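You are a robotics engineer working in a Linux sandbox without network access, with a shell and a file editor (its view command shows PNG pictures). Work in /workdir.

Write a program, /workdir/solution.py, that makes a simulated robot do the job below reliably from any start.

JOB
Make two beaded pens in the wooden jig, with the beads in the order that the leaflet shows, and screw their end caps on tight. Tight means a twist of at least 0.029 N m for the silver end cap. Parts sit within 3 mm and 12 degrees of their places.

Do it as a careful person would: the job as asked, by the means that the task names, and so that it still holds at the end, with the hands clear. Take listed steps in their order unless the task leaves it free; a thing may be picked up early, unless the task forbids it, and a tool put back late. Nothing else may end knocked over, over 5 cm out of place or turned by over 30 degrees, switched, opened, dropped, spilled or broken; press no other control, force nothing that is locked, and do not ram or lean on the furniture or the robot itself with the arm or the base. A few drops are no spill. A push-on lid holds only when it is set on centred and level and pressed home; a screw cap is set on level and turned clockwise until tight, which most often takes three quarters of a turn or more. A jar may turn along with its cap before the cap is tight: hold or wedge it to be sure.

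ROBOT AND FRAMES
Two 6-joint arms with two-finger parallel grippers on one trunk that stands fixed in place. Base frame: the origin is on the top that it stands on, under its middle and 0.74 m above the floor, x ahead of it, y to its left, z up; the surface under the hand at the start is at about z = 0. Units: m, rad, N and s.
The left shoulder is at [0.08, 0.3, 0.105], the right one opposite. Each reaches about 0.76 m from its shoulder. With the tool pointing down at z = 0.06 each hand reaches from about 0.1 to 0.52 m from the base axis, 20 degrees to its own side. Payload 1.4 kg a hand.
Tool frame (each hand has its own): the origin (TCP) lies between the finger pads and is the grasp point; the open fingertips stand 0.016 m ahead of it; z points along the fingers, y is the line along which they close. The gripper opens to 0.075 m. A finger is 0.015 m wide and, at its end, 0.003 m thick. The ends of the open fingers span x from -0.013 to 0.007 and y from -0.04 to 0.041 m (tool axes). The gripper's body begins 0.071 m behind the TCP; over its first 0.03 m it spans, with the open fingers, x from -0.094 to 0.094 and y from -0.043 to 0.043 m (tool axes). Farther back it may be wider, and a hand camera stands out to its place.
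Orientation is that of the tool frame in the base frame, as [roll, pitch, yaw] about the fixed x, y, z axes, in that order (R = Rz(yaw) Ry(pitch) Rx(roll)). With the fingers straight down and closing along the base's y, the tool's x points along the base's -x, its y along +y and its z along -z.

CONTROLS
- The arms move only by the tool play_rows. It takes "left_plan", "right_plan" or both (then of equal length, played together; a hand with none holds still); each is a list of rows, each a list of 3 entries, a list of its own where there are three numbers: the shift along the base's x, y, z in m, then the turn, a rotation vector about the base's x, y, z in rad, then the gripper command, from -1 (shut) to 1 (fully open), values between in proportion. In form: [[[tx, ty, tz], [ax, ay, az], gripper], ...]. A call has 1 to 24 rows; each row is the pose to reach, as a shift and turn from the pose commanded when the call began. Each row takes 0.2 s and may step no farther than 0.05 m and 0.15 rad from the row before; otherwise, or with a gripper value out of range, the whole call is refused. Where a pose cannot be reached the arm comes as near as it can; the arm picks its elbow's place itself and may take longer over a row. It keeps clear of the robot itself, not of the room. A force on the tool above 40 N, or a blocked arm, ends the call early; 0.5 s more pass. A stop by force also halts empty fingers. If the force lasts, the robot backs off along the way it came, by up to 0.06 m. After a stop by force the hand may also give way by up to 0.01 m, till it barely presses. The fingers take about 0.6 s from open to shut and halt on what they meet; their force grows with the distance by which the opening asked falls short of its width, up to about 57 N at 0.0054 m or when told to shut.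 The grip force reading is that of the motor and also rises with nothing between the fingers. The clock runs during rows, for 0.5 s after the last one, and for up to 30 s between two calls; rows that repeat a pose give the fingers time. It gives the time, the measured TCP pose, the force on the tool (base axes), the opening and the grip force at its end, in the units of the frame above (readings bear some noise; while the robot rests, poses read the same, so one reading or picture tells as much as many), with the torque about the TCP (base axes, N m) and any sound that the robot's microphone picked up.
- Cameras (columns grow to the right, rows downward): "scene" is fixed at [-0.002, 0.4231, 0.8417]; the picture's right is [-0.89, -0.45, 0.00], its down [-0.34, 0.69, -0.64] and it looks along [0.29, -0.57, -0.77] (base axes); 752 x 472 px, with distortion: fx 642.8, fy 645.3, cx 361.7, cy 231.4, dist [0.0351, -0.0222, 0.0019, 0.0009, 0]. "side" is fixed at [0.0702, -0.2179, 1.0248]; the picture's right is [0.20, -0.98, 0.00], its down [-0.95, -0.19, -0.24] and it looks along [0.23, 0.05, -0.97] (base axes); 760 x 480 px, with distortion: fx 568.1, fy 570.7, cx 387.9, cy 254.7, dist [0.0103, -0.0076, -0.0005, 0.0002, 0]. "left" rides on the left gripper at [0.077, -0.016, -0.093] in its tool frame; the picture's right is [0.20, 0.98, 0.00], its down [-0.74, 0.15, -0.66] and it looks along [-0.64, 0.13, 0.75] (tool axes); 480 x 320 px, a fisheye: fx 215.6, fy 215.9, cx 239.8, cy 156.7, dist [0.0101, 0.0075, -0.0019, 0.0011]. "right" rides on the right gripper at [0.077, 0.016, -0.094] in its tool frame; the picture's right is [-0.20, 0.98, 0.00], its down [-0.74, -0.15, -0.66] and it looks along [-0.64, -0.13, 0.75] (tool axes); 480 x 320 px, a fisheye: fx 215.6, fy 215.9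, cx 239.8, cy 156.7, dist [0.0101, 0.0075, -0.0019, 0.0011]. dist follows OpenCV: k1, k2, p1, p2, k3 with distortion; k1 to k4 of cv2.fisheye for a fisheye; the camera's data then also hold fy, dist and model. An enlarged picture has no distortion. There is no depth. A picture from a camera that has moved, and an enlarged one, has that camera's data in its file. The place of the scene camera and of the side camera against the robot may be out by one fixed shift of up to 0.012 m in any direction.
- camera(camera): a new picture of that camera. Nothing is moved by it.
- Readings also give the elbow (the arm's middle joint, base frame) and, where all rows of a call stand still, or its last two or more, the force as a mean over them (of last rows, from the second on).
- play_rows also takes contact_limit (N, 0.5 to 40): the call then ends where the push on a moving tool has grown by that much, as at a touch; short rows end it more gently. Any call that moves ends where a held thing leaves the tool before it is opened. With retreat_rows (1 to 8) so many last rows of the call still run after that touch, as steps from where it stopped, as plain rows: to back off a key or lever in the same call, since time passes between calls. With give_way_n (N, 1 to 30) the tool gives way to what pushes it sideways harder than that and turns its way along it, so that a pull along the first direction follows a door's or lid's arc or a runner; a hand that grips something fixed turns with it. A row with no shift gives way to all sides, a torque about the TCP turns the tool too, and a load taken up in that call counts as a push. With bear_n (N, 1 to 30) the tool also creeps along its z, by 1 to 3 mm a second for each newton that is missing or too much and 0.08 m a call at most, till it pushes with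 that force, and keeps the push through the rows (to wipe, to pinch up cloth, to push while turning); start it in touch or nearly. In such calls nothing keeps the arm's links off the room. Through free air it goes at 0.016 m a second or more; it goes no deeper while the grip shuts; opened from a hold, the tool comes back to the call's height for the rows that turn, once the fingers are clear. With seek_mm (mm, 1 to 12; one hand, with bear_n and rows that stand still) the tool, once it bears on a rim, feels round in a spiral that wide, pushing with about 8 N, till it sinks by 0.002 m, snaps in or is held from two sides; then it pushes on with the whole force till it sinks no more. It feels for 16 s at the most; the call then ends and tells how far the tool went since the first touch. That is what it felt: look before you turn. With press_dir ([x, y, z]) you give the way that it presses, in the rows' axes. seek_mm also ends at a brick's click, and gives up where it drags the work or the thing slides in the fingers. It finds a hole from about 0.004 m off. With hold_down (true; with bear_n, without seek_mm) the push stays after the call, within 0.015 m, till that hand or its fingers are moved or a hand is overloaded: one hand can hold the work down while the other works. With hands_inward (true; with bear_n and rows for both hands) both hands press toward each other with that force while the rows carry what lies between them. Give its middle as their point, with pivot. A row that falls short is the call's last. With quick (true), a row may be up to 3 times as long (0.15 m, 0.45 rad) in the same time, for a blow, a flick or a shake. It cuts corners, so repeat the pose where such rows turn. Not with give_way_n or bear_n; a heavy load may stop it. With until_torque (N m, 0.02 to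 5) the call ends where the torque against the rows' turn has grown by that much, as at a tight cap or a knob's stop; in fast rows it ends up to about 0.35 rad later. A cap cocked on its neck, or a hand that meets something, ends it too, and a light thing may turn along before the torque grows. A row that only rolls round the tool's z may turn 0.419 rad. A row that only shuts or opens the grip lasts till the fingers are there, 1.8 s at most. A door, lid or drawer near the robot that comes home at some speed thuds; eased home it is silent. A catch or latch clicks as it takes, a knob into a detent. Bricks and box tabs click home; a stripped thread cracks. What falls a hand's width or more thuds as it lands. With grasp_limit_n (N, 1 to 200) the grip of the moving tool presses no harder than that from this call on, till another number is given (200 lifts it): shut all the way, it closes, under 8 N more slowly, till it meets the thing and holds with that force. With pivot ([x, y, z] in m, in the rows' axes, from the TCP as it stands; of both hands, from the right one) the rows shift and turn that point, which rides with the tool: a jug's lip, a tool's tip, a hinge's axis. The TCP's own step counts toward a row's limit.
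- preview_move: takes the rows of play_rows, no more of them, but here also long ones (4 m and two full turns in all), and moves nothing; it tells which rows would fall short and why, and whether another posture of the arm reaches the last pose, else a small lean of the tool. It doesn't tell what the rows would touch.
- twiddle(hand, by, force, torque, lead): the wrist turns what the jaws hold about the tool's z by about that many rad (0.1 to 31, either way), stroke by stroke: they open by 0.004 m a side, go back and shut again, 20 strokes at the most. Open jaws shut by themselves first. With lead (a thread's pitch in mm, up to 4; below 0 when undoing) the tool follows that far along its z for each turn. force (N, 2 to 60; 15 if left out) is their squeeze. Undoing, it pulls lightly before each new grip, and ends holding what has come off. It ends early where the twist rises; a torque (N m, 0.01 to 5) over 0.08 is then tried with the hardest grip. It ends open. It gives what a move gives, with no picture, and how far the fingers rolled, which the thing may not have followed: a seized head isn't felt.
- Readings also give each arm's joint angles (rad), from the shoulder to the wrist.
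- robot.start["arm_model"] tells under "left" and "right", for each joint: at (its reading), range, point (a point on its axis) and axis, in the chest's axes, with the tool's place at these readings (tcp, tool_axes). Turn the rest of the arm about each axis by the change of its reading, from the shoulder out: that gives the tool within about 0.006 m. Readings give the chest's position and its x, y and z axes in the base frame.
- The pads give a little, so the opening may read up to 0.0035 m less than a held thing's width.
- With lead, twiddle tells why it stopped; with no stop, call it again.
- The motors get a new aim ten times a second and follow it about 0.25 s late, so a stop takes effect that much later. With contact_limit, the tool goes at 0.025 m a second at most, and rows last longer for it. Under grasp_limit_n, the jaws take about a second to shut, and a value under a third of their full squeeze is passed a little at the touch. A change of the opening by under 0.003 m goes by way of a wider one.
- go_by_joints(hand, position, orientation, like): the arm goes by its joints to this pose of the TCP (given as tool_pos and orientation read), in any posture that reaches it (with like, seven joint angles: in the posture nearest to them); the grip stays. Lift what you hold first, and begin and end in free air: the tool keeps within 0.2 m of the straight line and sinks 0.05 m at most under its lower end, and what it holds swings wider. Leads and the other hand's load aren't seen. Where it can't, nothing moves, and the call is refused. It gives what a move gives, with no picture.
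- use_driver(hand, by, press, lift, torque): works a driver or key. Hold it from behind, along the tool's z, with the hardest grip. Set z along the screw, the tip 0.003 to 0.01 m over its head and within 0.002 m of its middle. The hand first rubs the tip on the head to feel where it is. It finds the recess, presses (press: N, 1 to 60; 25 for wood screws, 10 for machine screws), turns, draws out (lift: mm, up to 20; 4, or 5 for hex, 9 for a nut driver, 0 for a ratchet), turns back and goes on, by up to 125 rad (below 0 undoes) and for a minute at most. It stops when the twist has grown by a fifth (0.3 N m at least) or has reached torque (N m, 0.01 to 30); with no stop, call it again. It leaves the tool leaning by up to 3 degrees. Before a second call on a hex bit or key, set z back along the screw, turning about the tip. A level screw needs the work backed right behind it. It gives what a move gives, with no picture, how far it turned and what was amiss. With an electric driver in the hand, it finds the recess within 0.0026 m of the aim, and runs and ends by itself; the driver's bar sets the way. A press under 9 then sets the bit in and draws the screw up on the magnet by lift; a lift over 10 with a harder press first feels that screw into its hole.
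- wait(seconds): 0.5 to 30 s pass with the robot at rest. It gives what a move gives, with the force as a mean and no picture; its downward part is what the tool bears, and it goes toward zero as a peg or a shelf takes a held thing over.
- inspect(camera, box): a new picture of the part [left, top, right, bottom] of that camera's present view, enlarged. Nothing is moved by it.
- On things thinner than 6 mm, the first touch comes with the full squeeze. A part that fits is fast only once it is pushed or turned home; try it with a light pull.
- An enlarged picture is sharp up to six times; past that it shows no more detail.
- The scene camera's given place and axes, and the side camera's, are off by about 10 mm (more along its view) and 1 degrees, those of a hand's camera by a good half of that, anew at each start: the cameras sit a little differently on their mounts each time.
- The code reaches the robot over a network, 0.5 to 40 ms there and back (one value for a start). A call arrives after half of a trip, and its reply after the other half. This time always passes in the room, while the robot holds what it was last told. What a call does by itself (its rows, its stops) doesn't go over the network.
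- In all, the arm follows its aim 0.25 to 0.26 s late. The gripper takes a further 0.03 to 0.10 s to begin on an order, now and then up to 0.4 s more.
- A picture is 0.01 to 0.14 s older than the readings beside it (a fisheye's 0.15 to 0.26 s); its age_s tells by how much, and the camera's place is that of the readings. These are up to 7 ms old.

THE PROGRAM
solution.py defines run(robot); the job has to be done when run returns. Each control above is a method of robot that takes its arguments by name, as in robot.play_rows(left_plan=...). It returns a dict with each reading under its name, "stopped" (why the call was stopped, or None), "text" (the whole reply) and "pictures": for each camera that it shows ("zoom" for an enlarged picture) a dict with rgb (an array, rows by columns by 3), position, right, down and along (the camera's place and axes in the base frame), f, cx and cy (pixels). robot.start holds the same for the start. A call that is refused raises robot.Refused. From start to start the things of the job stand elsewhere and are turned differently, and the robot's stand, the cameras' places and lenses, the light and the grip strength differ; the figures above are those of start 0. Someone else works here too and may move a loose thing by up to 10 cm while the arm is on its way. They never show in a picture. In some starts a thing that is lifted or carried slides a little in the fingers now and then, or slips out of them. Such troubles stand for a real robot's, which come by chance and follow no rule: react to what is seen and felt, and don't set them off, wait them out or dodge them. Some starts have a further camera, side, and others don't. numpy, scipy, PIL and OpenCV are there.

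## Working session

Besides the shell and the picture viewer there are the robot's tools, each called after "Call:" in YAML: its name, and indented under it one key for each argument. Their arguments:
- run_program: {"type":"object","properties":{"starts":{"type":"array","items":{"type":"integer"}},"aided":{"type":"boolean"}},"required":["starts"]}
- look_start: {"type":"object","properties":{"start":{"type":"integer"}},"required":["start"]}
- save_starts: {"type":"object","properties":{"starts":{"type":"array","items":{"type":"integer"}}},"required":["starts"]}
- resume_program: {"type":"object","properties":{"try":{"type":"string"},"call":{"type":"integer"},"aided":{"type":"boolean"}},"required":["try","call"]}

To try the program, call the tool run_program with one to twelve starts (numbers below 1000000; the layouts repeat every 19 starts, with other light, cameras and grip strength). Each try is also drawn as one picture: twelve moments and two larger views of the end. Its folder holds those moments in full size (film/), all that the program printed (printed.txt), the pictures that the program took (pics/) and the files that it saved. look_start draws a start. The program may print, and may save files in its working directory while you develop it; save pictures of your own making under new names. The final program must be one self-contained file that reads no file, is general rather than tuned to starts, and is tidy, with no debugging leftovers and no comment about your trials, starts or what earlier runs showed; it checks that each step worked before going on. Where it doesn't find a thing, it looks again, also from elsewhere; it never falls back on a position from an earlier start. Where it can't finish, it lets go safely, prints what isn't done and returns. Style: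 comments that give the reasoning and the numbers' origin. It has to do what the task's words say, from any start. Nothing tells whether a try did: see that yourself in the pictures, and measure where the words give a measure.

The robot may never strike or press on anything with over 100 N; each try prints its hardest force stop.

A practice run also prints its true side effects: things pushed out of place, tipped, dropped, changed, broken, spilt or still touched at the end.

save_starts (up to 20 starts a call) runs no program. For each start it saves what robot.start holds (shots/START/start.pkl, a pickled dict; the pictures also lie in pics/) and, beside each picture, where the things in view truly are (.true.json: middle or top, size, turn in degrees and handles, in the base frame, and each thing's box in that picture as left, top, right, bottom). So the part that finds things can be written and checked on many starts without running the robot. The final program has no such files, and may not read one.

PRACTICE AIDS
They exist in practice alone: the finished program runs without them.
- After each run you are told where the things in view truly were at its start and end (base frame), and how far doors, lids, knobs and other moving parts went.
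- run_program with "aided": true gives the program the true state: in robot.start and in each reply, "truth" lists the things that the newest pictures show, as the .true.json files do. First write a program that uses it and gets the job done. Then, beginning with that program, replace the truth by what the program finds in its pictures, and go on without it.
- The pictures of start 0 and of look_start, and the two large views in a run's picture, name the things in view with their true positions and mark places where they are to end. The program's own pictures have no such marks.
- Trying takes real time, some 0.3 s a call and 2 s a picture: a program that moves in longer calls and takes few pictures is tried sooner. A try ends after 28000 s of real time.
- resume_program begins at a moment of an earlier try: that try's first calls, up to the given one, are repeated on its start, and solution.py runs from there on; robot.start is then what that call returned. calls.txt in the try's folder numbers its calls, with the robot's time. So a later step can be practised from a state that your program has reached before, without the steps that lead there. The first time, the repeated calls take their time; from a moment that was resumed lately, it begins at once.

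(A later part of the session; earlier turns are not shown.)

```bash
cd /workdir && cat src/h_survey.py src/h_y_fit.py
```

```text
# ---------------------------------------------------------------- the survey

# High postures that sweep the table between the arms, with the wrist rolled both ways to calibrate it.
SURVEY = np.array([(0, -0.45, 1.9, 1.48, 1.57, 0), (0.05, -0.25, 1.7, 1.48, 1.57, 1.0), (0, -0.05, 1.5, 1.47, 1.57, 0),
                   (0.25, 0, 1.47, 1.48, 1.6, -1.4), (0.3, 0.05, 1.2, 1.45, 1.57, 0), (0.75, 0.15, 1.3, 1.48, 1.85, 1.4),
                   (0.85, 0.1, 1.32, 1.45, 1.57, 0), (0.7, 0.1, 1.37, 1.48, 1.5, -1.6),
                   (1.2, -0.45, 1.9, 1.48, 1.57, -0.3), (0.6, -0.3, 1.75, 1.48, 1.57, 0)])
SWEEP = list(zip(SURVEY, SURVEY[[9, 8, 7, 6, 5, 4, 3, 2, 1, 0]]))       # one arm is out while the other is in


class Scene:
    """Where everything is, as far as the hand cameras have seen it."""

    def __init__(self, rig):
        self.rig, self.space, self.calibration = rig, Space(rig), Calibration(rig)
        self.holes, self.yaw = [], None     # the jig's two holes, and the heading of its long side
        self.pens = [None, None]            # what stands in them
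        self.rack, self.blanks, self.parts = None, [], []
        self.rejected = []                  # parts that a near look did not bear out
        self.boards = None
        self.variations = itertools.cycle([(0, 0), (-0.15, 0.4), (0.15, -0.4)])
        self.stale = False                  # whether something is not where the map has it

    def update(self):
        self.space.things = [thing for thing in [self.rack] + self.blanks + self.parts + self.pens if thing]

    def pens_at(self, point):
        return [pen for pen in self.pens if pen and norm(level(pen.point - point)) < 0.02]

    def next_hole(self, arm):
        """The free hole that is farthest from an arm, so that it need not reach past the first pen later."""
        return max((index for index in (0, 1) if not self.pens[index]), key=lambda i: norm(self.holes[i] - arm.chain.base))

    def first_survey(self):
        """Sweep the table, calibrate the arms by the coloured beads and the fingertips, and map it."""
        rig, arms = self.rig, self.rig.arms
        rig.play({arm: [np.r_[arm.q[0], SURVEY[2, 1:]]] for arm in arms})
        for arm in arms:
            arm.anchor()
        fingers = self.picture_fingers(OPEN / 4, [(-1, 1)]) + self.picture_fingers(OPEN, [(-1,), (1,)])
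        views = []
        for postures in SWEEP:
            rig.play({arm: [q] for arm, q in zip(arms, postures)})
            views += [arm.look() for arm in arms]
        for arm in arms:
            own = [view for view in views if view.arm is arm]
            arm.wood = wood_colour(own)
            table = ndimage.binary_opening(np.any([bare(view.tint()) for view in own], 0), np.ones((5, 5)))
            arm.clear = ndimage.binary_erosion(table, np.ones((5, 5))).astype(np.float32)
        self.calibrate(views, fingers)
        holes = find_holes(views)
        if not holes:
            raise Trouble("the jig is not to be seen")
        self.holes, self.yaw = [np.r_[hole, JIG_SIZE[2]] for hole in holes], bearing(holes[1] - holes[0])
        self.chart(views)

    def picture_fingers(self, width, groups):
        """Pairs of a picture and the side of a fingertip in it.

        The dark fingers ride with the camera, so the brighter of two pictures rids them of dark things behind.
        """
        pictures = {}
        for q in SURVEY[[1, 0]]:
            for arm in self.rig.arms:
                arm.set_jaws(width)
            self.rig.play({arm: [q] * 2 for arm in self.rig.arms})
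            for arm, sides in itertools.product(self.rig.arms, groups):
                p, R = arm.pose()
                view = arm.zoom(p + R @ [4 * MM, np.mean(sides) * width / 2, 10 * MM], 0.02)
                view.rgb = np.maximum(view.rgb, pictures.get((arm, sides), view).rgb)
                pictures[arm, sides] = view
        return [(view, side) for (_, sides), view in pictures.items() for side in sides]

    def calibrate(self, views, fingers):
        """At first the rays to one bead scatter by centimetres, so grouping and fitting take turns, ever stricter."""
        sightings = {kind: bead_sightings(views, kind) for kind in BEADS if kind.colour}
        marks = []
        for radius, slack in ((0.04, 8), (0.015, 3), (0.008, 1), (0.008, 1)):
            fits = [fingertip(view, side, 25 if marks else 140) for view, side in fingers]
            self.calibration.tips = [(on_finger(PAD_CORNER, side, view.width), Sighting(view, view.direction(fit.pixel), 0.001))
                                     for (view, side), fit in zip(fingers, fits) if fit.share > 0.4]
            earlier, marks = marks, [part for kind in sightings for part in gather(kind, sightings[kind], radius)[:2]]
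            if len(marks) < 3:
                raise Trouble("too few beads are in sight to calibrate the arms")
            for part in marks * (slack == 1):
                height = min(earlier, key=lambda old: norm(old.centre - part.centre)).centre[2]
                part.floor = BOARD_TOP * (height - part.kind.height / 2 > BOARD_TOP / 2)
            self.calibration.solve(marks, slack)
            for view in views + [view for view, _ in fingers]:
                view.place()

    def survey_again(self):
        """Sweep the table once more, round what now stands in the jig, and each time from other places."""
        views, (swing, roll) = [], next(self.variations)
        for arm in self.rig.arms:
            arm.set_jaws(OPEN)
            self.space.travel(self.rig.other(arm), TUCKED)
            for q in SURVEY[::-1] + [swing, 0, 0, 0, 0, roll]:
                if self.space.room(arm, q, beside=TUCKED)[0][0] > 0.02:
                    self.space.travel(arm, q)
                    views.append(arm.look())
        self.chart(views)

    def chart(self, views):
        """Map all that is loose from a sweep's pictures."""
        jig, pens = np.mean(self.holes, 0), [pen for pen in self.pens if pen]
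        leaflet = find_leaflet(views, jig)
        jig_points = np.r_[block(jig, self.yaw, JIG_SIZE), block(jig, self.yaw, JIG_LUGS)]
        self.find_blanks(views)
        blocks = [jig_points] + [thing.points() for thing in pens + self.blanks + [self.rack] if thing]
        screens = [leaflet[leaflet[:, 2] > 0.015][::7]] + blocks
        low, high = overhead(views, TABLE, [7 * MM, 17 * MM], screens)
        self.boards = around(low["board"], 12 * MM, 22 * MM) > 0.5
        if len(pens + self.blanks) < 2:
            bars = [Pen(UP, 0).lay(np.r_[bar[:2], self.floor(bar) + FLAT], heading(bar[2]))
                    for bar in find_bars(low, high, jig)]
            bars = [bar for bar in bars if all(norm(bar.centre - other.centre) > 0.03 for other in self.rejected)]
            self.blanks += bars[:2 - len(pens + self.blanks)]
            blocks += [bar.points() for bar in self.blanks if bar.lies]
        self.parts = []
        for kind, spots in find_parts(low, high, jig, blocks).items():
            wanted = 2 - sum(kind in pen.parts for pen in pens)
            if kind.colour:
                spots = [part.centre[:2] for part in gather(kind, bead_sightings(views, kind, pens), 8 * MM)] + spots
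            for spot in spots:
                taken = [part.centre for part in self.parts] + [part.centre for part in self.rejected if part.kind is kind]
                if sum(part.kind is kind for part in self.parts) < wanted and all(norm(spot - other[:2]) > 13 * MM for other in taken):
                    self.parts.append(Part(kind, np.r_[spot, self.floor(spot) + kind.height / 2]))
        known = [leaflet] + blocks + [[part.centre] for part in self.parts]
        self.space.fix(leaflet, jig_points, find_clutter(views, low, known, screens))
        self.stale = False
        self.update()
        log("chart", *[f"{p.kind.name[:3]}{p.centre[0]*1000:.0f},{p.centre[1]*1000:.0f}" for p in self.parts], *[b.point for b in self.blanks])

    def find_blanks(self, views):
        """The blanks that stand upright, in the rack or in a hole of the jig that is thought to be free."""
        free = [hole for hole, pen in zip(self.holes, self.pens) if not pen]
        barrels = [(score, spot) for score, spot in (find_barrels(views, free) if free else [])
                   if not self.pens_at(np.r_[spot, 0])]
        pair = best_pair(barrels, RACK_PITCH)
        if pair:
            self.rack = Rack(np.r_[np.mean(pair, 0), 0], bearing(pair[1] - pair[0]))
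        self.blanks = [Pen(np.r_[spot, SEAT], self.yaw) for spot in (pair or [spot for _, spot in barrels[:1]])[:len(free)]]
        for blank in self.blanks:
            if self.rack and norm(level(self.holes - blank.point)).min() > 0.02:
                blank.axes = turn(UP * self.rack.yaw)

    def floor(self, point):
        cell = np.clip(np.round((point[:2] - TABLE[0, 0]) / CELL).astype(int), 0, np.array(self.boards.shape) - 1)
        return BOARD_TOP * self.boards[tuple(cell)]


def bead_sightings(views, kind, pens=()):
    """The beads of a colour in wide pictures, but for those on the pens."""
    return [Sighting(view, view.direction(pixel), 0.0012) for view in views for pixel in coloured_beads(view, kind)
            if all(norm(view.project(pen.points()) - pixel).min() > 8 for pen in pens)]


# ---------------------------------------------------------------- fitting things together

LEAN = 0.15


class Seating:
    """Puts a blank into a hole of the jig. `arms` are the one that holds it and the one that watches.

    Its shoulder has only 0.4 mm of play, which is less than the arm can hit, and it would just stand on the rim.
    So it leans away from the hand, and its lowest corner is hooked into the hole while the cone bears on
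    the near side. Pushed ahead, that corner runs into the hole's own, which centres the blank.
    """

    # Paths of the shoulder in mm ahead, to the left and up. Pressing down bends the soft wrist
    # ahead by 0.8 mm for each mm, which they allow for.
    HOOK = [(0, 0, 9), (0, 0, 5), (-3, 0, 2), (-4, 0, -1), (-5, 0, -2)]
    PUSH = [(-3, 0, -4), (0, 0, -4), (1, 0, -4)]
    WIGGLE = [(1, 3, -4), (1, 6, -4), (1, 6, -4), (1, 0, -4), (1, -6, -4), (1, -6, -4), (1, 0, -4)]

    def __init__(self, arms, grip, hole, yaw):
        self.arms, self.arm, self.grip, self.hole = arms, grip.arm, grip, hole
        ahead = yaw + np.round((bearing(grip.place()[1][:, 0]) - yaw) / (np.pi / 3)) * np.pi / 3
        self.axes = turn(UP * ahead)
        self.blank = Track(self.outline, grow=0.04, swing=0.2, dark=True)
        self.mouth = Track(lambda view, centre: hole_outline(view, centre, yaw), rise=0.3, dark=True)

    def shoulder(self):
        point, axes = self.grip.place()
        return point + axes[:, 2] * SHOULDER

    def outline(self, view, shoulder):
        axes, sunk = self.grip.place()[1], max(self.hole[2] + 2 * MM - self.shoulder()[2], 0)
        outline = barrel_outline(view, shoulder - axes[:, 2] * SHOULDER, axes, SHOULDER + sunk, 0.052, (not sunk, False))
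        return outside(outline, self.grip.covers(view))

    def measure(self, reach):
        """See how the blank sits in the fingers, in which it turns at a push of 2 N, and where the hole is."""
        views = [arm.zoom(self.hole + 0.022 * UP, 0.036) for arm in self.arms]
        axes, above = self.grip.place()[1], self.shoulder()[2] > self.hole[2] + 8 * MM
        seen = self.blank.find(views, self.shoulder(), reach)
        axis = self.blank.axis(views, seen, axes[:, 2])
        rim = self.mouth.find(views, self.hole, min(reach, 8 * MM)) if above else self.hole
        log("pen", self.blank.share, self.mouth.share, seen - rim, seen - self.shoulder(), axis - axes[:, 2])
        if self.blank.share < 0.45 or self.mouth.share < 0.35:
            self.arms[1].barred.append(self.arms[1].q)
            raise Trouble("the blank and its hole are not seen well enough")
        if not above:
            seen = seen + axis * (axis @ (self.shoulder() - seen))
        self.hole, self.grip.axes = rim, self.arm.pose()[1].T @ frame_about(axis, axes[:, 0])
        self.grip.seen_at(seen - axis * SHOULDER)

    def move(self, path, lean, pace=4 * MM):
        """Take the shoulder to a place or along a path. Returns how high it then is (mm)."""
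        point = self.grip.point + self.grip.axes[:, 2] * SHOULDER
        R, places = self.axes @ turn(EY * lean) @ self.grip.axes.T, self.hole + np.array(path) @ self.axes.T * MM
        if places.ndim == 1:
            self.arm.line(places, R, point, pace)
        else:
            self.arm.follow(self.arm.postures(places - R @ point, [R] * len(path), self.arm.q)[0])
        self.arm.rig.settle()
        log("move", (self.shoulder() - self.hole) @ self.axes) if np.min(path) < 0 else None
        return (self.shoulder() - self.hole)[2] / MM

    def hook_in(self):
        """Whether the shoulder has gone into the hole; leaning, it jams 2 to 4 mm deep."""
        self.move((0, 0, 17), LEAN)
        if self.move(self.HOOK, LEAN) > 3:
            return False
        return self.move(self.PUSH, LEAN) < -2 or self.move(self.WIGGLE, LEAN) < -1.5

    def push_home(self):
        if self.move((-3, 0, -8), 0, 3 * MM) > -2.7:
            return False
        self.measure(6 * MM)
        if norm(level(self.shoulder() - self.hole)) > 3 * MM:
            return False
        self.move((0, 0, -8), 0)
        return self.move((0, 0, (SEAT + SHOULDER - JIG_SIZE[2]) / MM), 0, 3 * MM) < -15

    def work_in(self):
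        self.move((0, 0, 28), LEAN, 6 * MM)
        self.measure(14 * MM)
        for _ in range(5):
            self.move((0, 0, 17), LEAN)
            self.measure(6 * MM)
            if self.hook_in() and self.push_home():
                return
            self.arm.shift((self.hole[2] + 17 * MM - self.shoulder()[2]) * UP, pace=4 * MM)
        raise Trouble("the blank does not go into the jig")


class Threading:
    """Puts a bead or a cap onto a rod. `arms` are the one that holds it and the one that watches.

    The chamfer of a bore finds the rod from about 1.3 mm off. The polished rod mirrors what is round it and
    is faint by itself, so it is sought together with the bead or the barrel under it.
    """

    def __init__(self, arms, grip, pen):
        self.arms, self.arm, self.grip, self.kind, self.pen = arms, grip.arm, grip, grip.kind, copy.copy(pen)
        self.tip, self.free = pen.along(PEN_LENGTH), PEN_LENGTH - pen.filled()
        self.held = Track(self.held_outline, grow=0.03)
        self.stack = Track(self.stack_outline, grow=0.015, swing=0.05)
        self.rod = Track(lambda view, tip: self.in_sight(view, rod_outline(view, tip, self.pen.axes[:, 2], min(self.free, 0.03))))

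    def held_outline(self, view, mouth):
        axis = self.grip.place()[1][:, 2]
        return outside(part_outline(view, self.kind, mouth + axis * self.kind.height / 2, axis), self.grip.covers(view))

    def stack_outline(self, view, tip):
        rod = rod_outline(view, tip, self.pen.axes[:, 2], self.free)
        return self.in_sight(view, np.r_[rod, self.pen.outline(view, UNDER[self.kind], tip)])

    def in_sight(self, view, outline):
        mouth, axes = self.grip.place()
        body = mouth + self.held.strays[view.arm] + (self.kind.body + UP * self.kind.height / 2) @ axes.T
        return outside(outline, [hull(view.project(body))] + self.grip.covers(view))

    def measure(self, *reaches):
        """See where the part sits in the fingers and where the rod's tip is."""
        span = self.free / 2 + 0.025
        views = [arm.zoom(self.tip + (0.03 - span) * UP, span) for arm in self.arms]
        before = self.grip.point
        for reach in reaches:
            self.grip.seen_at(self.held.find(views, self.grip.place()[0], reach))
            tip = self.stack.find(views, self.tip, reach)
            if min(self.held.share, self.stack.share) > 0.4:
                break
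        if min(self.held.share, self.stack.share) < 0.3:
            log("unseen", self.held.share, self.stack.share)
            self.grip.point = before
            raise Trouble(f"the {self.kind.name} and the rod are not seen well enough")
        if self.free > 0.025:
            self.pen.axes = frame_about(self.stack.axis(views, tip, self.pen.axes[:, 2]), self.pen.axes[:, 0])
        # A bead sits up to 0.5 mm off the middle of the rod.
        self.rod.strays = dict(self.stack.strays)
        aside = level(self.rod.find(views, tip, 0.7 * MM) - tip)
        self.tip = tip + aside * (self.rod.share > 0.4 and norm(aside) < 1 * MM)
        log("rod", self.held.share, self.stack.share, self.rod.share, self.gap, aside, self.grip.point, self.tip, self.stack.strays[self.arm])

    @property
    def gap(self):
        """From the rod's tip to the part's mouth."""
        return self.grip.place()[0] - self.tip

    @property
    def is_on(self):
        """A cap comes to rest 3 mm below the tip, a bead goes on; standing on the tip, neither gets below 1 mm."""
        return self.gap[2] < (-1.8 if self.kind is CAP else -2.8) * MM and norm(level(self.gap)) < 2 * MM

    def line_up(self):
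        """Bring the mouth over the tip, where a dip of the shoulder leads onto it.

        A step may overshoot onto the rod. A cap is then caught by the thread, and raising it would draw the pen out.
        """
        for _ in range(4):
            slope = self.arm.dip_line(self.grip.point)[0]
            self.arm.nudge(self.grip.point, self.tip - 3 * MM * slope, 0.4 * MM, 1 * MM)
            self.measure(2.5 * MM, 10 * MM)
            if self.is_on or norm(level(self.gap + self.gap[2] * slope)) < 0.7 * MM < self.gap[2]:
                return

    def work_on(self):
        self.arm.line(self.tip + 12 * MM * UP, point=self.grip.point)
        self.measure(10 * MM, 14 * MM)
        for _ in range(4):
            self.line_up()
            self.arm.dip(self.grip.point, max(self.gap[2] + (6 if self.kind is CAP else 7.5) * MM, 1 * MM))
            self.measure(6 * MM, 10 * MM)
            log("dip", self.gap)
            if self.is_on:
                return
            self.arm.dip(self.grip.point, min(self.gap[2], 0) - 7 * MM)
        raise Trouble(f"the {self.kind.name} does not go onto the rod")
```

```bash
cd /workdir && cat dev/sub.py dev/sv.py dev/tail.txt tmp/dropb.py tmp/drop.py; ls runs | tail -20
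```

```text
def sub(f,a,b):
    s=open('/workdir/src/'+f).read(); assert s.count(a)==1,(f,a[:60],s.count(a)); open('/workdir/src/'+f,'w').write(s.replace(a,b))
def between(f,a,z,b):
    """replace from marker a up to (not including) marker z"""
    s=open('/workdir/src/'+f).read(); assert s.count(a)==1,(f,a,s.count(a)); i=s.index(a); j=s.index(z,i+1) if z else len(s)
    open('/workdir/src/'+f,'w').write(s[:i]+b+s[j:])
"""views of the survey_again that begins at checkpoint n"""
import sys,glob,pickle,warnings; sys.path[:0]=['/workdir/dev','/workdir']; warnings.simplefilter('ignore')
import solution as S, numpy as np, cv2
from rec import *
from lib import show,label,dots
_c={}
def after(run,n,kinds=('camera',)):
    cks=sorted(int(f[-8:-4]) for f in glob.glob(f'/workdir/runs/{run}/ck*.pkl')); end=min([c for c in cks if c>n]+[10**9])
    base=int(open(f'/workdir/runs/{run}/log.txt').readline().split('/')[0])
    if run not in _c: _c.clear(); _c[run]=read(run,False)[1:]
    job=S.Up(open(f'/workdir/runs/{run}/ck{n:04d}.pkl','rb')).load(); V=[]
    for nm,k,r in _c[run][n-base:end-base]:
        if isinstance(r,str): continue
        if nm in('camera','inspect'):
            if nm in kinds: a=job.rig.arms[k['camera']=='right']; V.append(S.View(a,unpack(r)['pictures'][a.side if nm=='camera' else 'zoom']))
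        elif 'left_tool_pos' in r:
            for a in job.rig.arms: a.note(r)
    return job,V
def surveys(run): return [int(l.split('/')[0]) for l in open(f'/workdir/runs/{run}/log.txt') if 'STEP survey_again' in l]
def rgbmap(V,z,xy=S.TABLE):
    P=S.at_height(xy,z); t=np.zeros(xy.shape[:2]+(4,))
    for v in V:
        px=v.project(P); w=v.holds(px)*v.sample(v.arm.clear,px)/S.norm(P-v.eye)**3; t+=np.dstack([v.sample(v.rgb,px),np.ones(w.shape)])*w[...,None]
    im=t[...,:3]/(t[...,3:]+1e-6); return np.clip(im*200/np.percentile(im,90),0,255).astype(np.uint8)
def cell(p): return ((np.asarray(p)[...,:2]-S.TABLE[0,0])/S.CELL)[...,::-1]


# ================= dev harness
import sys, os, pickle, io, traceback, time
sys.path.insert(0, '/workdir/dev')
from rec import Rec, read
ROB = [None]; NFIT = [0]; LOGF = [None]
def log(*a):
    def f(x):
        if isinstance(x, np.ndarray): return '[' + ' '.join('%.1f' % (v * 1000) for v in x.ravel()) + ']'
        if isinstance(x, (float, np.floating)): return '%.3g' % x
        return str(x)
    r = ROB[0]; line = '%d/%ds f%d ' % (r.n + r.base, r.t, NFIT[0]) + ' '.join(map(f, a)) if r else ' '.join(map(f, a))
    if LOGF[0]: LOGF[0].write(line + '\n'); LOGF[0].flush()
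    else: print(line)
class Pk(pickle.Pickler):
    def persistent_id(s, o):
        if isinstance(o, Rec): return 'ROB'
        if o is UP: return 'UP'
        if isinstance(o, (type, Kind)):
            for k, v in globals().items():
                if v is o and (isinstance(o, Kind) or o.__module__ == Job.__module__): return k
class Up(pickle.Unpickler):
    def persistent_load(s, k): return ROB[0] if k == 'ROB' else globals()[k]
View.__getstate__ = lambda s: {k: v for k, v in s.__dict__.items() if k not in ('edges', 'logs')}
def checkpoint(job):
    if ROB[0].robot:
        with open('ck%04d.pkl' % (ROB[0].n + ROB[0].base), 'wb') as f: Pk(f).dump(job)
_fit = Edges.fit
FITS = []
def fit(s, outline, anchor, reach, *a, **k):
    f = _fit(s, outline, anchor, reach, *a, **k); v = s.view
    if getattr(v, 'num', None) is None: v.num = NFIT[0]; NFIT[0] += 1; v.over = v.rgb.copy()
    if len(outline) and (reach < 12 or not getattr(v, 'twice', 0)) and not globals().get('QUIET'):
        z = ((outline[:, :2] - anchor) @ [1, 1j]) * f.scale * np.exp(1j * f.turn); p = np.round(np.c_[z.real, z.imag] + f.pixel).astype(int)
        p = p[v.holds(p)]; v.over[p[:, 1], p[:, 0]] = (0, 255, 0) if f.share > 0.4 else (255, 0, 0)
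        cv2.imwrite(FITDIR + '/%03d.jpg' % v.num, v.over[::-1, ::-1, ::-1], [1, 92])
    return f
View.__getstate__ = lambda s: {k: v for k, v in s.__dict__.items() if k not in ('edges', 'logs', 'over', 'num')}
Edges.fit = fit
_next = Job.next_step
def next_step(s):
    if s.scene.holes: checkpoint(s)
    st = _next(s)
    if st: log('STEP', st[0].__name__, *[getattr(x, 'name', x) for x in st[1] if not isinstance(x, (Pen, Grip))])
    return st
Job.next_step = next_step
def run(robot, ck=None):
    global FITDIR
    ck = ck or CK; FITDIR = 'fit' if not isinstance(robot, Rec) else '/workdir/tmp/fit'; os.makedirs(FITDIR, exist_ok=True)
    ROB[0] = robot if isinstance(robot, Rec) else Rec(robot); ROB[0].t = 0
    if ROB[0].robot: LOGF[0] = open('log.txt', 'w')
    ROB[0].base = int(ck[-8:-4]) - ROB[0].n if ck else 0
    try:
        job = Up(open('/workdir/runs/' + ck, 'rb')).load() if ck else Job(ROB[0])
        ROB[0].job = job
        (DEV if 'DEV' in globals() else Job.do)(job)
    except SystemExit: pass
    except BaseException:
        log(traceback.format_exc()[-1500:])
    log('END')
# own drop tests: open the fingers on the way
import random
def _noscrew(s, pen): pen.tight = True
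Job.screw = _noscrew
DROP = dict(blank=1, part=0); RNG = random.Random(); _play = Rig.play; ST = dict(grip=None, n=0, left=None)
def play(s, plans, **o):
    if ST['left'] is None: ST['left'] = dict(DROP); RNG.seed(int(abs(s.robot.start['left_tool_pos'][0]) * 1e4) + SEED)
    arm = next((a for a in plans if a.grip), None)
    if arm and len(plans) == 1 and arm.jaws < -0.9:
        k = 'part' if arm.grip.kind else 'blank'
        if arm.grip is not ST['grip']:
            ST.update(grip=arm.grip, n=RNG.uniform(*WHEN) if ST['left'][k] > 0 and RNG.random() < CHANCE[k] else 1e9)
        rows = arm.rows_to(plans[arm])
        if ST['n'] < len(rows):
            i = int(ST['n']); ST['n'] = 1e9; ST['left'][k] -= 1
            if i: _play(s, {arm: rows[:i]}, **o)
            arm.set_jaws(arm.width + 0.012); _play(s, {arm: rows[i:i + 3]}, **o); log('DROPPED', k, arm.grip.place()[0]); arm.jaws = -1.0
            return _play(s, {arm: [arm.aim] * 8}, **o)
        ST['n'] -= len(rows) + 2
    return _play(s, plans, **o)
Rig.play = play
SEED = 1; WHEN = (3, 50); CHANCE = dict(blank=0.9, part=0.4)

DROP = dict(blank=2, part=0)
def DEV(job):
    for _ in range(30):
        st = job.next_step()
        if None not in job.scene.pens: break
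        job.attempt(st[0], *st[1])
    log('LEFT', job.scene.pens.count(None))

# own drop tests: open the fingers on the way
import random
def _noscrew(s, pen): pen.tight = True
Job.screw = _noscrew
DROP = dict(blank=1, part=0); RNG = random.Random(); _play = Rig.play; ST = dict(grip=None, n=0, left=None)
def play(s, plans, **o):
    if ST['left'] is None: ST['left'] = dict(DROP); RNG.seed(int(abs(s.robot.start['left_tool_pos'][0]) * 1e4) + SEED)
    arm = next((a for a in plans if a.grip), None)
    if arm and len(plans) == 1 and arm.jaws < -0.9:
        k = 'part' if arm.grip.kind else 'blank'
        if arm.grip is not ST['grip']:
            ST.update(grip=arm.grip, n=RNG.uniform(*WHEN) if ST['left'][k] > 0 and RNG.random() < CHANCE[k] else 1e9)
        rows = arm.rows_to(plans[arm])
        if ST['n'] < len(rows):
            i = int(ST['n']); ST['n'] = 1e9; ST['left'][k] -= 1
            if i: _play(s, {arm: rows[:i]}, **o)
            arm.set_jaws(arm.width + 0.012); _play(s, {arm: rows[i:i + 3]}, **o); log('DROPPED', k, arm.grip.place()[0]); arm.jaws = -1.0
            return _play(s, {arm: [arm.aim] * 8}, **o)
        ST['n'] -= len(rows) + 2
    return _play(s, plans, **o)
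Rig.play = play
SEED = 0; WHEN = (3, 55); CHANCE = dict(blank=0.8, part=0.4)
053_start198
053_start199
053_start203
054_start200
054_start201
055_start202
055_start204
055_start205
055_start206
055_start207
055_start208
056_start190
056_start191
056_start192
057_start190
057_start193
057_start194
057_start195
057_start196
057_start197
```

```bash
cd /workdir && cat src/b_arm.py src/f_space.py
```

```text
# ---------------------------------------------------------------- pictures

class View:
    """One picture of a hand camera, placed by the arm's calibration."""

    def __init__(self, arm, picture):
        self.arm, self.q, self.width = arm, arm.q, arm.width
        self.rgb = np.ascontiguousarray(picture["rgb"])
        self.size = np.array(self.rgb.shape[1::-1])
        self.focal = np.array([picture["f"], picture.get("fy", picture["f"])])
        self.centre = np.array([picture["cx"], picture["cy"]])
        self.fisheye = picture["dist"] if picture.get("model") == "fisheye" else None
        self.place()

    def place(self):
        self.tcp, self.tool = self.arm.pose(self.q)
        self.eye, self.axes = self.arm.camera(self.q)

    @cached_property
    def edges(self):
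        return Edges(self)

    @property
    def grid(self):
        return np.dstack(np.meshgrid(*map(np.arange, self.size)))

    @cached_property
    def logs(self):
        """log(red / green), log(blue / green) and log(green) of each pixel."""
        r, g, b = cv2.split(np.log(cv2.GaussianBlur(self.rgb.astype(np.float32), (0, 0), 0.7) + 4))
        return np.dstack([r - g, b - g, g])

    def tint(self):
        return self.logs - self.arm.wood

    def bend(self, angle):
        k, t = self.fisheye, angle * angle
        return angle * (1 + t * (k[0] + t * (k[1] + t * (k[2] + t * k[3]))))

    def pixel(self, d):
        """Where a direction, given in the camera's axes, shows."""
        if self.fisheye is None:
            return d[..., :2] / np.maximum(d[..., 2:], 1e-6) * self.focal + self.centre
        off = norm(d[..., :2])[..., None] + 1e-12
        return d[..., :2] / off * self.bend(np.arctan2(off, d[..., 2:])) * self.focal + self.centre

    def project(self, points):
        return self.pixel((np.asarray(points) - self.eye) @ self.axes)

    def direction(self, pixels):
        """The direction of pixels in the camera's axes."""
        xy = (np.asarray(pixels, float) - self.centre) / self.focal
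        if self.fisheye is None:
            return unit(np.concatenate([xy, np.ones_like(xy[..., :1])], -1))
        angle = bent = norm(xy)[..., None] + 1e-12
        for _ in range(6):
            angle = angle * bent / self.bend(angle)
        return np.concatenate([xy / bent * np.sin(angle), np.cos(angle)], -1)

    def ray(self, pixels):
        return self.direction(pixels) @ self.axes.T

    def on_plane(self, pixels, height):
        ray = self.ray(pixels)
        return self.eye + ray * (height - self.eye[2]) / np.minimum(ray[..., 2:], -1e-3)

    def holds(self, pixels, border=1):
        return ((pixels >= border) & (pixels <= self.size - 1 - border)).all(-1)

    def sample(self, image, pixels):
        pixels = np.asarray(pixels, np.float32)
        flat = pixels if pixels.ndim == 3 else pixels[None]
        out = cv2.remap(image, flat, None, cv2.INTER_LINEAR, borderMode=cv2.BORDER_REPLICATE)
        return out if pixels.ndim == 3 else out[0]


# ---------------------------------------------------------------- the arms

OPEN = 0.075
ROW_SHIFT, ROW_TURN = 0.045, 0.14       # a little under the limits of one row
ROWS_PER_CALL = 20                      # keeps a call's whole turn under half a circle
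PLAY = np.array([2.5, 0.4, 0.2, 0.4, 1.3, 0.4]) / 1000      # each link trails its motor by so much
FRICTION = np.array([4, 8, 5.5, 4.5, 4.5, 4.5]) / 1000      # and each motor its command
FEW_JOINTS = [list(c) for count in (1, 2, 3) for c in itertools.combinations(range(5), count)]


class Arm:
    """One arm. Postures named q are the motors' readings less their play; `true` corrects them."""

    def __init__(self, rig, side):
        self.rig, self.side = rig, side
        start = rig.robot.start
        self.chain = Chain(start, side)
        self.q = self.chain.rest
        self.note(start)
        self.aim, self.jaws = self.q, 1.0
        p, R = self.chain.pose(self.q)
        picture = start["pictures"][side]
        axes = np.column_stack([picture["right"], picture["down"], picture["along"]])
        self.mount = R.T @ (np.array(picture["position"]) - p), turn(turn_of(R.T @ axes))
        self.correct(np.zeros(24))
        self.wide = View(self, picture)
        self.lag = np.array([-FRICTION, FRICTION])
        self.wood = None        # the table's colour to this camera
        self.clear = None       # the pixels of its wide picture that the open hand leaves free
        self.grip = None
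        self.barred = []        # postures that it could not get to, or saw too little from

    def correct(self, errors):
        """Take on the joints' offsets and flex under gravity, and the shift and turn of camera and base."""
        self.errors, self.offset, self.flex = errors, errors[:6], errors[6:12]
        self.lens, self.lens_axes = self.mount[0] + errors[12:15], turn(errors[15:18]) @ self.mount[1]
        self.model = self.chain.moved(errors[18:21], errors[21:])

    def note(self, reply):
        """Fuse the joint angles (rounded to 1 mrad) with the pose (0.1 mm and 0.8 mrad of noise)."""
        q = np.array(reply[self.side + "_joint angles"])[Chain.JOINTS]
        p, R, J = self.chain.jacobian(q)
        read = Rotation.from_euler("xyz", reply[self.side + "_orientation"]).as_matrix()
        weight = 1 / np.repeat([0.1 * MM, 0.0008], 3)
        miss = np.r_[reply[self.side + "_tool_pos"] - p, turn_of(read @ R.T)] * weight
        self.motors = q + np.linalg.lstsq(np.r_[J * weight[:, None], np.eye(6) / 0.00035],
                                          np.r_[miss, np.zeros(6)], rcond=None)[0]
        self.q = np.clip(self.q, self.motors - PLAY, self.motors + PLAY)
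        self.width = reply[self.side + "_gripper_width"]
        self.force = np.array(reply[self.side + "_contact_force"])

    def true(self, q):
        return q + self.offset + self.flex * self.chain.gravity(q)

    def reading(self, true):
        """What the motors read in a true posture."""
        q = true - self.offset
        return q - self.flex * self.chain.gravity(q - self.flex * self.chain.gravity(q))

    def pose(self, q=None):
        return self.model.pose(self.true(self.q if q is None else q))

    def postures(self, p, R, near=None):
        """Postures for a stack of true poses, and which of them can be taken."""
        low, high = self.chain.low + 0.03, self.chain.high - 0.03
        error = self.true(self.chain.rest) - self.chain.rest
        true, reached = self.model.solve(p, R, low + error, high + error, None if near is None else self.true(near))
        return np.clip(self.reading(true), low - 0.02, high + 0.02), reached & (self.leeway(self.reading(true)) > 0.01)

    def dread(self, q):
        """A cost for postures near those that did not serve."""
        return sum(8.0 * (np.abs(q - barred).max(-1) < 0.25) for barred in self.barred)

    def leeway(self, q):
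        return np.minimum(q - self.chain.low, self.chain.high - q).min(-1)

    def camera(self, q=None):
        p, R = self.pose(q)
        return p + R @ self.lens, R @ self.lens_axes

    def look(self):
        self.rig.settle()
        return View(self, self.rig.robot.camera(camera=self.side)["pictures"][self.side])

    def enlarge(self, centre, half):
        """An enlarged picture about a pixel of the wide one."""
        self.rig.settle()
        centre = np.clip(np.round(centre), half, self.wide.size - half)
        box = [int(v) for v in np.r_[centre - half, centre + half]]
        return View(self, self.rig.robot.inspect(camera=self.side, box=box)["pictures"]["zoom"])

    def zoom(self, point, radius):
        """An enlarged picture of what lies within radius of the point; 80 px give the full detail."""
        eye, axes = self.camera()
        half = np.clip(self.wide.focal[0] * radius / norm(point - eye), 40, 150)
        return self.enlarge(self.wide.pixel((point - eye) @ axes), int(half))

    def rows_to(self, waypoints):
        """Postures from the present aim through the waypoints, a row apart."""
        rows, last = [], self.aim
        for q in waypoints:
            for count in itertools.count(1):
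                steps = np.linspace(last, q, count + 1)
                p, R = self.chain.pose(steps)
                if norm(np.diff(p, axis=0)).max() < ROW_SHIFT and \
                        norm(turn_of(R[1:] @ R[:-1].swapaxes(1, 2))).max() < ROW_TURN:
                    break
            rows, last = rows + list(steps[1:]), q
        return rows

    def plan(self, rows):
        """Postures as rows for the robot."""
        p0, R0 = self.chain.pose(self.aim)
        return [[(p - p0).tolist(), turn_of(R @ R0.T).tolist(), self.jaws] for p, R in zip(*self.chain.pose(np.array(rows)))]

    def preview(self, waypoints):
        """What the robot, which keeps its own distance from itself, says to this way."""
        rows = self.rows_to(waypoints)
        try:
            return self.rig.robot.preview_move(**{self.side + "_plan": self.plan(rows[::-1][::1 + len(rows) // 24][::-1])})["text"]
        except self.rig.robot.Refused:
            return ""

    def may_go(self, waypoints):
        reply = self.preview(waypoints)
        log("may", reply[:200]) if "fall short" in reply else None
        return "would meet" not in reply

    def may_stand(self, q):
        reply = self.preview([q])
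        return not ("robot's body" in reply and "no clear posture" in reply)

    def astray(self):
        """Whether it is farther from its aim than friction and its weight explain."""
        (p, aimed), (R, wanted) = self.chain.pose(np.array([self.motors, self.aim]))
        return norm(p - aimed) > 25 * MM or norm(turn_of(R @ wanted.T)) > 0.12

    def follow(self, path, **options):
        """Move through postures, each command led by as much as its joint will trail it."""
        path = np.asarray(path)
        step = np.diff(np.r_[[self.q], path], axis=0)
        lead = np.clip(step / 0.001, -1, 1) * (np.ptp(self.lag, axis=0) / 2 + PLAY) + self.lag.mean(0)
        return self.rig.play({self: path + lead}, **options)

    def line(self, goal, attitude=None, point=np.zeros(3), pace=12 * MM, **options):
        """Move a point of the tool straight to the goal, by about `pace` a row."""
        p, R = self.pose()
        start, swing = p + R @ point, np.zeros(3) if attitude is None else turn_of(attitude @ R.T)
        count = int(max(norm(goal - start) / pace, norm(swing) / 0.1)) + 1
        share = np.arange(1, count + 1)[:, None] / count
        axes = turn(share * swing) @ R
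        return self.follow(self.postures(start + share * (goal - start) - axes @ point, axes, self.q)[0], **options)

    def shift(self, by, **options):
        return self.line(self.pose()[0] + by, **options)

    def step(self, change):
        """Turn some joints by a little; the others are commanded to the middle of their dead band."""
        before, moved = self.motors, change != 0
        way = (change > 0).astype(int), np.arange(6)
        aim = np.where(moved, self.q + change + np.sign(change) * PLAY + self.lag[way], before + self.lag.mean(0))
        self.rig.play({self: [aim]})
        return aim - self.motors, self.motors - before

    def nudge(self, point, goal, across, upright, tries=7):
        """Bring a point of the tool to the goal within the given distances.

        A joint that is moved at all lands about 1.2 mrad off, so each step moves as few as will do.
        """
        unit_miss = np.array([across, across, upright, 0.03, 0.03, 0.03])
        for _ in range(tries):
            p, _, J = self.model.jacobian(self.true(self.q), point)
            miss, J = np.r_[goal - p, 0, 0, 0] / unit_miss, J / unit_miss[:, None]
            if norm(miss[:2]) < 1 and abs(miss[2]) < 1:
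                return
            options = []
            for joints in FEW_JOINTS + [list(range(6))]:
                change = np.zeros(6)
                change[joints] = np.linalg.lstsq(J[:, joints], miss, rcond=None)[0]
                options.append((norm(miss - J @ change) ** 2 + (J[:3, joints] ** 2).sum() * 0.0012 ** 2, change))
            change = min(options, key=lambda option: option[0])[1]
            trailed, crept = self.step(change)
            for j in range(6):
                if change[j]:
                    way = int(change[j] > 0)
                    self.lag[way, j] += 0.15 * (np.clip(trailed[j], -0.02, 0.02) - self.lag[way, j])
                elif abs(crept[j]) > 0.001:
                    self.lag[:, j] -= 0.15 * np.clip(crept[j], -0.01, 0.01)

    def dip_line(self, point):
        """How a point of the tool moves for each metre that the shoulder alone lowers it, and the joint's turn."""
        way = self.model.jacobian(self.true(self.q), point)[2][:3, 1]
        return -way / way[2], -1 / way[2]

    def dip(self, point, depth):
        """Lower the tool by the shoulder alone, which strays least."""
        self.step(np.eye(6)[1] * depth * self.dip_line(point)[1])

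    def set_jaws(self, width):
        """Have the fingers go to this opening with the next move."""
        self.jaws = float(np.clip(2 * width / OPEN - 1, -1, 1))

    def open(self, width):
        self.set_jaws(width)
        self.rig.play({self: [self.aim]})

    def shut(self, force):
        self.jaws = -1.0
        self.rig.play({self: [self.aim]}, grasp_limit_n=force)

    def mind_load(self):
        """Fingers that have lost their load open again, since they may have shut on a rod."""
        if self.grip and self.width < 4 * MM:
            grip, self.grip = self.grip, None
            log("slip", self.pose()[0])
            self.open(grip.width + 10 * MM)
            raise Lost("the load has slipped out of the fingers")

    def anchor(self):
        """Rows count from the commanded pose, which no reading tells; going by joints sets it."""
        p, R = self.chain.pose(self.motors)
        self.aim = self.motors
        try:
            self.rig.note(self.rig.robot.go_by_joints(
                hand=self.side, position=p.tolist(), orientation=Rotation.from_matrix(R).as_euler("xyz").tolist()))
        except self.rig.robot.Refused:
            pass


class Rig:
    """Both arms and the calls that move them."""

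    def __init__(self, robot):
        self.robot = robot
        self.arms = [Arm(self, side) for side in ("left", "right")]
        self.still = True

    def other(self, arm):
        return self.arms[arm is self.arms[0]]

    def note(self, reply):
        for arm in self.arms:
            arm.note(reply)
        self.still = False
        return reply

    def settle(self):
        """A picture is up to 0.26 s old, and the arm is only just at rest when a move ends."""
        if not self.still:
            self.note(self.robot.wait(seconds=0.5))
            self.still = True
            for arm in self.arms:
                arm.mind_load()

    def play(self, plans, **options):
        """Move each arm through its waypoints. Returns whether one was stopped or fell short."""
        plans = {arm: arm.rows_to(waypoints) for arm, waypoints in plans.items()}
        length = max(map(len, plans.values()))
        for first in range(0, length, ROWS_PER_CALL):
            call = {}
            for arm, rows in plans.items():
                rows = (rows + rows[-1:] * (length - len(rows)))[first:first + ROWS_PER_CALL]
                call[arm.side + "_plan"], arm.aim = arm.plan(rows), rows[-1]
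            reply = self.note(self.robot.play_rows(**call, **options))
            stopped = reply["stopped"] or any(arm.astray() for arm in plans)
            log("ASTRAY", reply["stopped"], *[(arm.aim - arm.motors) for arm in plans]) if stopped else None
            for arm in plans if stopped else ():
                arm.anchor()
            for arm in self.arms:
                arm.mind_load()
            if stopped:
                return True
        return False


# ---------------------------------------------------------------- keeping clear

# Balls that fill the hand: x, y, z and radius in the tool's axes; a finger's y counts outward from its pad.
FINGER_BALLS = np.array([(4, 1.5, 13, 3), (-2, 1.5, 13, 3), (3, 3, 4, 4.5), (-8, 2.5, 5, 4), (1, 5, -8, 7),
                         (-15, 3, -5, 6), (-3, 8, -23, 12), (-26, 6, -22, 11), (-8, 18, -45, 21), (-45, 8, -46, 16),
                         (-80, 10, -60, 16)]) * MM
HAND_BALLS = np.array([(-14, 24, -84, 28), (-14, -24, -84, 28), (-76, 24, -84, 28), (-76, -24, -84, 28),
                       (-44, 0, -115, 40), (-44, 0, -150, 40), (20, 8, -128, 17), (50, 12, -118, 17),
                       (80, 16, -97, 24)]) * MM
# Balls along the links: the shares of the shoulder, the elbow and the wrist's first two joints in each centre.
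LINK_BALLS = np.array([(0.4, 0.6, 0, 0, 0.05), (0, 1, 0, 0, 0.075), (0, 0.75, 0.25, 0, 0.07), (0, 0.5, 0.5, 0, 0.06),
                       (0, 0.25, 0.75, 0, 0.055), (0, 0, 1, 0, 0.05), (0, 0, 0.5, 0.5, 0.048), (0, 0, 0, 1, 0.048)])
TRUNK = np.concatenate([ring(0.055 if z < 0.1 else 0.03, z, 24) for z in np.arange(0.01, 0.7, 0.012)])
# The robot keeps its hands out of the box round each arm's foot, and off the shoulder that turns on it.
FOOT = np.concatenate([block(np.zeros(3), 0, np.array([0.07, 0.2, 0.062]))] + [ring(0.07, z) for z in (0.075, 0.09, 0.105)])
APART = 0.024       # the robot stops an arm this far from the other one
TUCKED = np.array([0, -0.5, 1.8, 1.4, 1.57, 0])     # the hand high and near its own shoulder


def balls(arm, q, width=None):
    """The balls that fill an arm: centres for a stack of postures, and radii.

    The hand is taken as it is, with its load, or else empty and open to the given width.
    """
    p, R, places, _ = arm.model.forward(arm.true(np.reshape(q, (-1, 6))))
    load = [arm.grip.balls()] if arm.grip and width is None else []
    width = width or max(arm.width, (arm.jaws + 1) / 2 * OPEN)
    fingers = [np.c_[on_finger(FINGER_BALLS[:, :3], side, width), FINGER_BALLS[:, 3]] for side in (-1, 1)]
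    own = np.concatenate(fingers + [HAND_BALLS * [1, np.sign(arm.lens[1]), 1, 1]] + load)
    return (np.concatenate([p[:, None] + own[:, :3] @ R.swapaxes(1, 2), LINK_BALLS[:, :4] @ places[:, 1:5]], 1),
            np.r_[own[:, 3], LINK_BALLS[:, 4]])


def gaps_between(centres, others, radii):
    """How far each centre is from the nearest of some balls."""
    squares = (centres ** 2).sum(-1)[..., None] - 2 * centres @ others.T + (others ** 2).sum(-1)
    return (np.sqrt(np.maximum(squares, 0)) - radii).min(-1)


class Space:
    """What the arms have to keep clear of, as clouds of points, and the ways round it."""

    def __init__(self, rig):
        self.rig = rig
        self.things = []        # loose things, each with its points()
        self.fix()

    def fix(self, *clouds):
        self.fixed = cKDTree(np.concatenate([TRUNK, *[arm.chain.base + FOOT for arm in self.rig.arms], *clouds]))

    def gaps(self, centres, spare=()):
        loose = [thing.points() for thing in self.things if thing not in spare]
        trees = [self.fixed] + ([cKDTree(np.concatenate(loose))] if loose else [])
        return np.min([centres[..., 2]] + [tree.query(centres, distance_upper_bound=0.12)[0] for tree in trees], 0)

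    def room(self, arm, q, width=None, spare=(), beside=None, wish=8 * MM):
        """For a stack of postures, the least gap and a cost that grows as gaps fall short of the wish.

        `beside` is the other arm's posture. Big balls wish for more, as the arm's errors grow with the lever.
        """
        centres, radii = balls(arm, q, width)
        gaps = self.gaps(centres, spare)
        if beside is not None:
            others, sizes = balls(self.rig.other(arm), beside)
            gaps = np.minimum(gaps, gaps_between(centres, others[0], sizes + APART))
        gaps -= radii
        return gaps.min(1), (np.maximum(1 - gaps / np.maximum(wish, np.minimum(radii, 25 * MM)), 0) ** 2).sum(1)

    def route(self, arm, goal):
        """Postures on the way to the goal: the cheapest chain of straight joint moves over some high places."""
        ends = np.array([arm.q, goal])
        beside = self.rig.other(arm).q
        allowed = min(4 * MM, self.room(arm, ends, beside=beside)[0].min() - 2 * MM)

        def rate(legs):
            paths = [np.linspace(a, b, 3 + int(np.abs(b - a) @ [0.5, 0.5, 0.4, 0.3, 0.2, 0.12] / 0.025)) for a, b in legs]
            gap, cost = self.room(arm, np.concatenate(paths), beside=beside, wish=30 * MM)
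            cuts = np.cumsum([0] + [len(path) for path in paths[:-1]])
            return np.minimum.reduceat(gap, cuts), np.add.reduceat(1 + cost, cuts)

        if rate([ends])[0][0] > 25 * MM:
            return [goal]
        nodes = list(ends) + [np.r_[swing, TUCKED[1:]] for swing in (arm.q[0], goal[0], 0.0)]
        for q in ends:
            p, R = arm.pose(q)
            inward = unit(level(arm.chain.base - p))
            offsets = np.array([0.05 * UP, 0.13 * UP, 0.22 * UP, 0.1 * UP + 0.08 * inward, 0.2 * UP + 0.14 * inward,
                                -0.08 * R[:, 2]])
            nodes += list(arm.postures(p + offsets, [R] * len(offsets), q)[0])
        pairs = list(itertools.combinations(range(len(nodes)), 2))
        gap, cost = rate([(nodes[i], nodes[j]) for i, j in pairs])
        table = np.zeros((len(nodes),) * 2)
        table[tuple(np.transpose(pairs))] = cost * (gap > allowed)
        length, previous = shortest_path(table, directed=False, indices=1, return_predecessors=True)
        if np.isinf(length[0]):
            return None
        chain = [previous[0]]
        while chain[-1] != 1:
            chain.append(previous[chain[-1]])
        return [nodes[i] for i in chain]

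    def travel(self, arm, goal, *beyond, others_yield=True):
        """Take the arm to a posture from which it can go on to those beyond. If need be the other arm makes way."""
        other = self.rig.other(arm)
        for attempt in range(3):
            (centres, radii), (others, sizes) = balls(arm, np.array([goal, *beyond])), balls(other, other.q)
            free = not others_yield or (gaps_between(centres, others[0], sizes) - radii).min() > APART + 8 * MM
            way = self.route(arm, goal) if free else None
            if way is not None and arm.may_go(way + list(beyond)):
                # A pause at each corner keeps the lagging arm from cutting it.
                if not arm.follow([q for q in way[:-1] for _ in range(2)] + way[-1:]):
                    return
            elif others_yield:
                self.travel(other, TUCKED, others_yield=False)
                others_yield = False
            elif np.abs(arm.q - TUCKED).max() > 0.1 and goal is not TUCKED and attempt < 2:
                self.travel(arm, TUCKED, others_yield=False)
        arm.barred.append(goal)
        raise Trouble(f"the {arm.side} arm finds no free way")
```

```bash
cd /workdir && cp -r src tmp/src_old5 && for r in 056_start190 056_start191 056_start192 057_start190 057_start193 057_start194 057_start195 057_start196 057_start197; do echo "== $r"; grep -E "DROPPED|STEP survey_again|lies|LEFT" runs/$r/log.txt | cut -c1-150 | head -12; done; ls runs/057_start194
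```

```text
== 056_start190
88/82s f11 DROPPED blank [326.2 -49.3 25.2]
115/112s f16 DROPPED blank [360.0 -61.0 120.1]
117/115s f16 STEP survey_again
218/225s f19 lies [300.8 23.5 6.8] [717.4 672.3 182.5] 1.84 0.732
246/265s f22 lies [209.4 66.6 -0.1] [166.5 -986.0 0.2] 1.94 0.734
296/336s f29 lies [206.8 68.6 -3.0] [179.0 -983.8 -8.6] 1.69 0.652
309/356s f29 STEP survey_again
405/441s f32 lies [205.0 71.9 6.4] [-172.3 985.0 -4.9] 0.569 2.24
418/458s f32 LEFT 1
== 056_start191
90/87s f11 DROPPED blank [376.0 22.2 21.4]
136/132s f22 DROPPED blank [375.0 98.8 21.4]
188/183s f32 LEFT 0
== 056_start192
74/73s f7 DROPPED blank [376.9 -28.4 67.5]
76/76s f7 STEP survey_again
177/179s f10 lies [338.9 -82.0 4.7] [-156.9 987.3 23.8] 0.883 1.45
188/196s f10 DROPPED blank [299.8 -4.5 64.6]
190/199s f10 STEP survey_again
292/304s f13 lies [319.7 -53.1 5.8] [-388.8 920.9 26.3] 0.926 2.08
378/397s f30 LEFT 0
== 057_start190
87/84s f11 DROPPED blank [324.6 -51.4 28.8]
118/119s f16 DROPPED blank [325.3 -132.3 58.5]
229/235s f41 lies [308.8 -363.2 4.7] [501.7 -865.0 5.0] 2.3 0.764
313/328s f56 lies [313.4 -376.2 13.1] [932.6 -360.5 -17.3] 2.1 0.291
339/356s f59 lies [392.3 -400.6 10.2] [943.0 -332.9 3.2] 2.13 0.236
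364/383s f62 STEP survey_again
462/484s f65 lies [449.8 -479.1 -13.8] [-939.4 342.8 -0.1] 0.625 2.29
490/533s f68 lies [428.7 -412.6 -9.2] [942.3 -334.6 -9.4] 2.41 0.551
518/579s f71 lies [430.0 -415.9 -2.6] [943.2 -332.1 2.4] 2.58 0.444
546/626s f74 lies [433.2 -416.3 -3.6] [939.2 -343.4 1.5] 2.25 0.427
574/674s f77 lies [433.2 -416.8 -3.6] [936.9 -349.7 0.5] 2.21 0.522
582/686s f77 LEFT 1
== 057_start193
74/76s f7 DROPPED blank [407.2 -29.4 67.0]
76/80s f7 STEP survey_again
176/188s f10 lies [461.3 -31.0 6.2] [-486.2 873.8 -7.2] 0.789 2
210/239s f13 lies [241.8 -106.6 11.1] [744.8 667.0 17.0] 2.38 0.385
240/282s f16 lies [250.3 -100.4 8.2] [757.5 652.5 20.5] 2.22 0.47
270/325s f19 lies [244.3 -104.3 5.0] [760.5 648.8 26.8] 2.25 0.328
303/369s f22 lies [247.4 -101.6 9.3] [762.5 646.4 27.9] 2.15 0.323
333/413s f25 lies [249.0 -103.0 3.8] [768.2 640.2 -5.6] 2.3 0.405
363/455s f28 lies [247.1 -102.0 8.8] [766.6 641.5 27.8] 2.23 0.349
373/466s f28 DROPPED blank [206.6 -134.3 65.0]
375/469s f28 STEP survey_again
477/569s f31 lies [248.1 -100.5 -0.7] [757.4 652.6 19.5] 2.62 0.456
== 057_start194
81/87s f9 DROPPED blank [324.0 -126.4 46.5]
88/94s f11 STEP survey_again
185/197s f14 lies [350.4 -177.1 -9.2] [-12.5 942.9 332.8] 1.03 1
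198/212s f14 STEP survey_again
294/304s f17 lies [198.0 273.5 -4.4] [9.9 998.6 51.8] 0.557 0.868
303/317s f17 STEP survey_again
411/422s f20 STEP survey_again
519/524s f23 lies [193.5 285.4 2.7] [-39.5 972.7 228.9] 0.551 0.686
528/537s f23 STEP survey_again
624/635s f24 DROPPED blank [324.1 -127.9 71.9]
626/638s f24 STEP survey_again
723/737s f27 lies [281.2 -196.9 8.5] [-288.4 945.9 -148.4] 0.729 2.37
== 057_start195
74/73s f7 DROPPED blank [463.7 185.0 188.4]
76/77s f7 STEP survey_again
185/181s f12 DROPPED blank [376.1 -75.2 29.0]
240/240s f25 LEFT 0
== 057_start196
75/72s f7 DROPPED blank [443.9 88.1 62.3]
77/75s f7 STEP survey_again
188/181s f12 DROPPED blank [376.1 -1.0 26.0]
244/238s f25 LEFT 0
== 057_start197
127/133s f20 DROPPED blank [376.8 4.9 29.7]
146/152s f24 LEFT 0
calls.txt
ck0063.pkl
ck0071.pkl
ck0088.pkl
ck0172.pkl
ck0198.pkl
ck0282.pkl
ck0303.pkl
ck0387.pkl
ck0411.pkl
ck0495.pkl
ck0528.pkl
ck0612.pkl
ck0621.pkl
ck0626.pkl
ck0710.pkl
ck0734.pkl
ck0809.pkl
ck0851.pkl
ck0857.pkl
ck0879.pkl
ck0884.pkl
ck0907.pkl
ck0912.pkl
ck0932.pkl
ck0937.pkl
ck0959.pkl
ck0964.pkl
film
film.png
fit
log.txt
log00.pkl
log01.pkl
pics
printed.txt
solution.py
```

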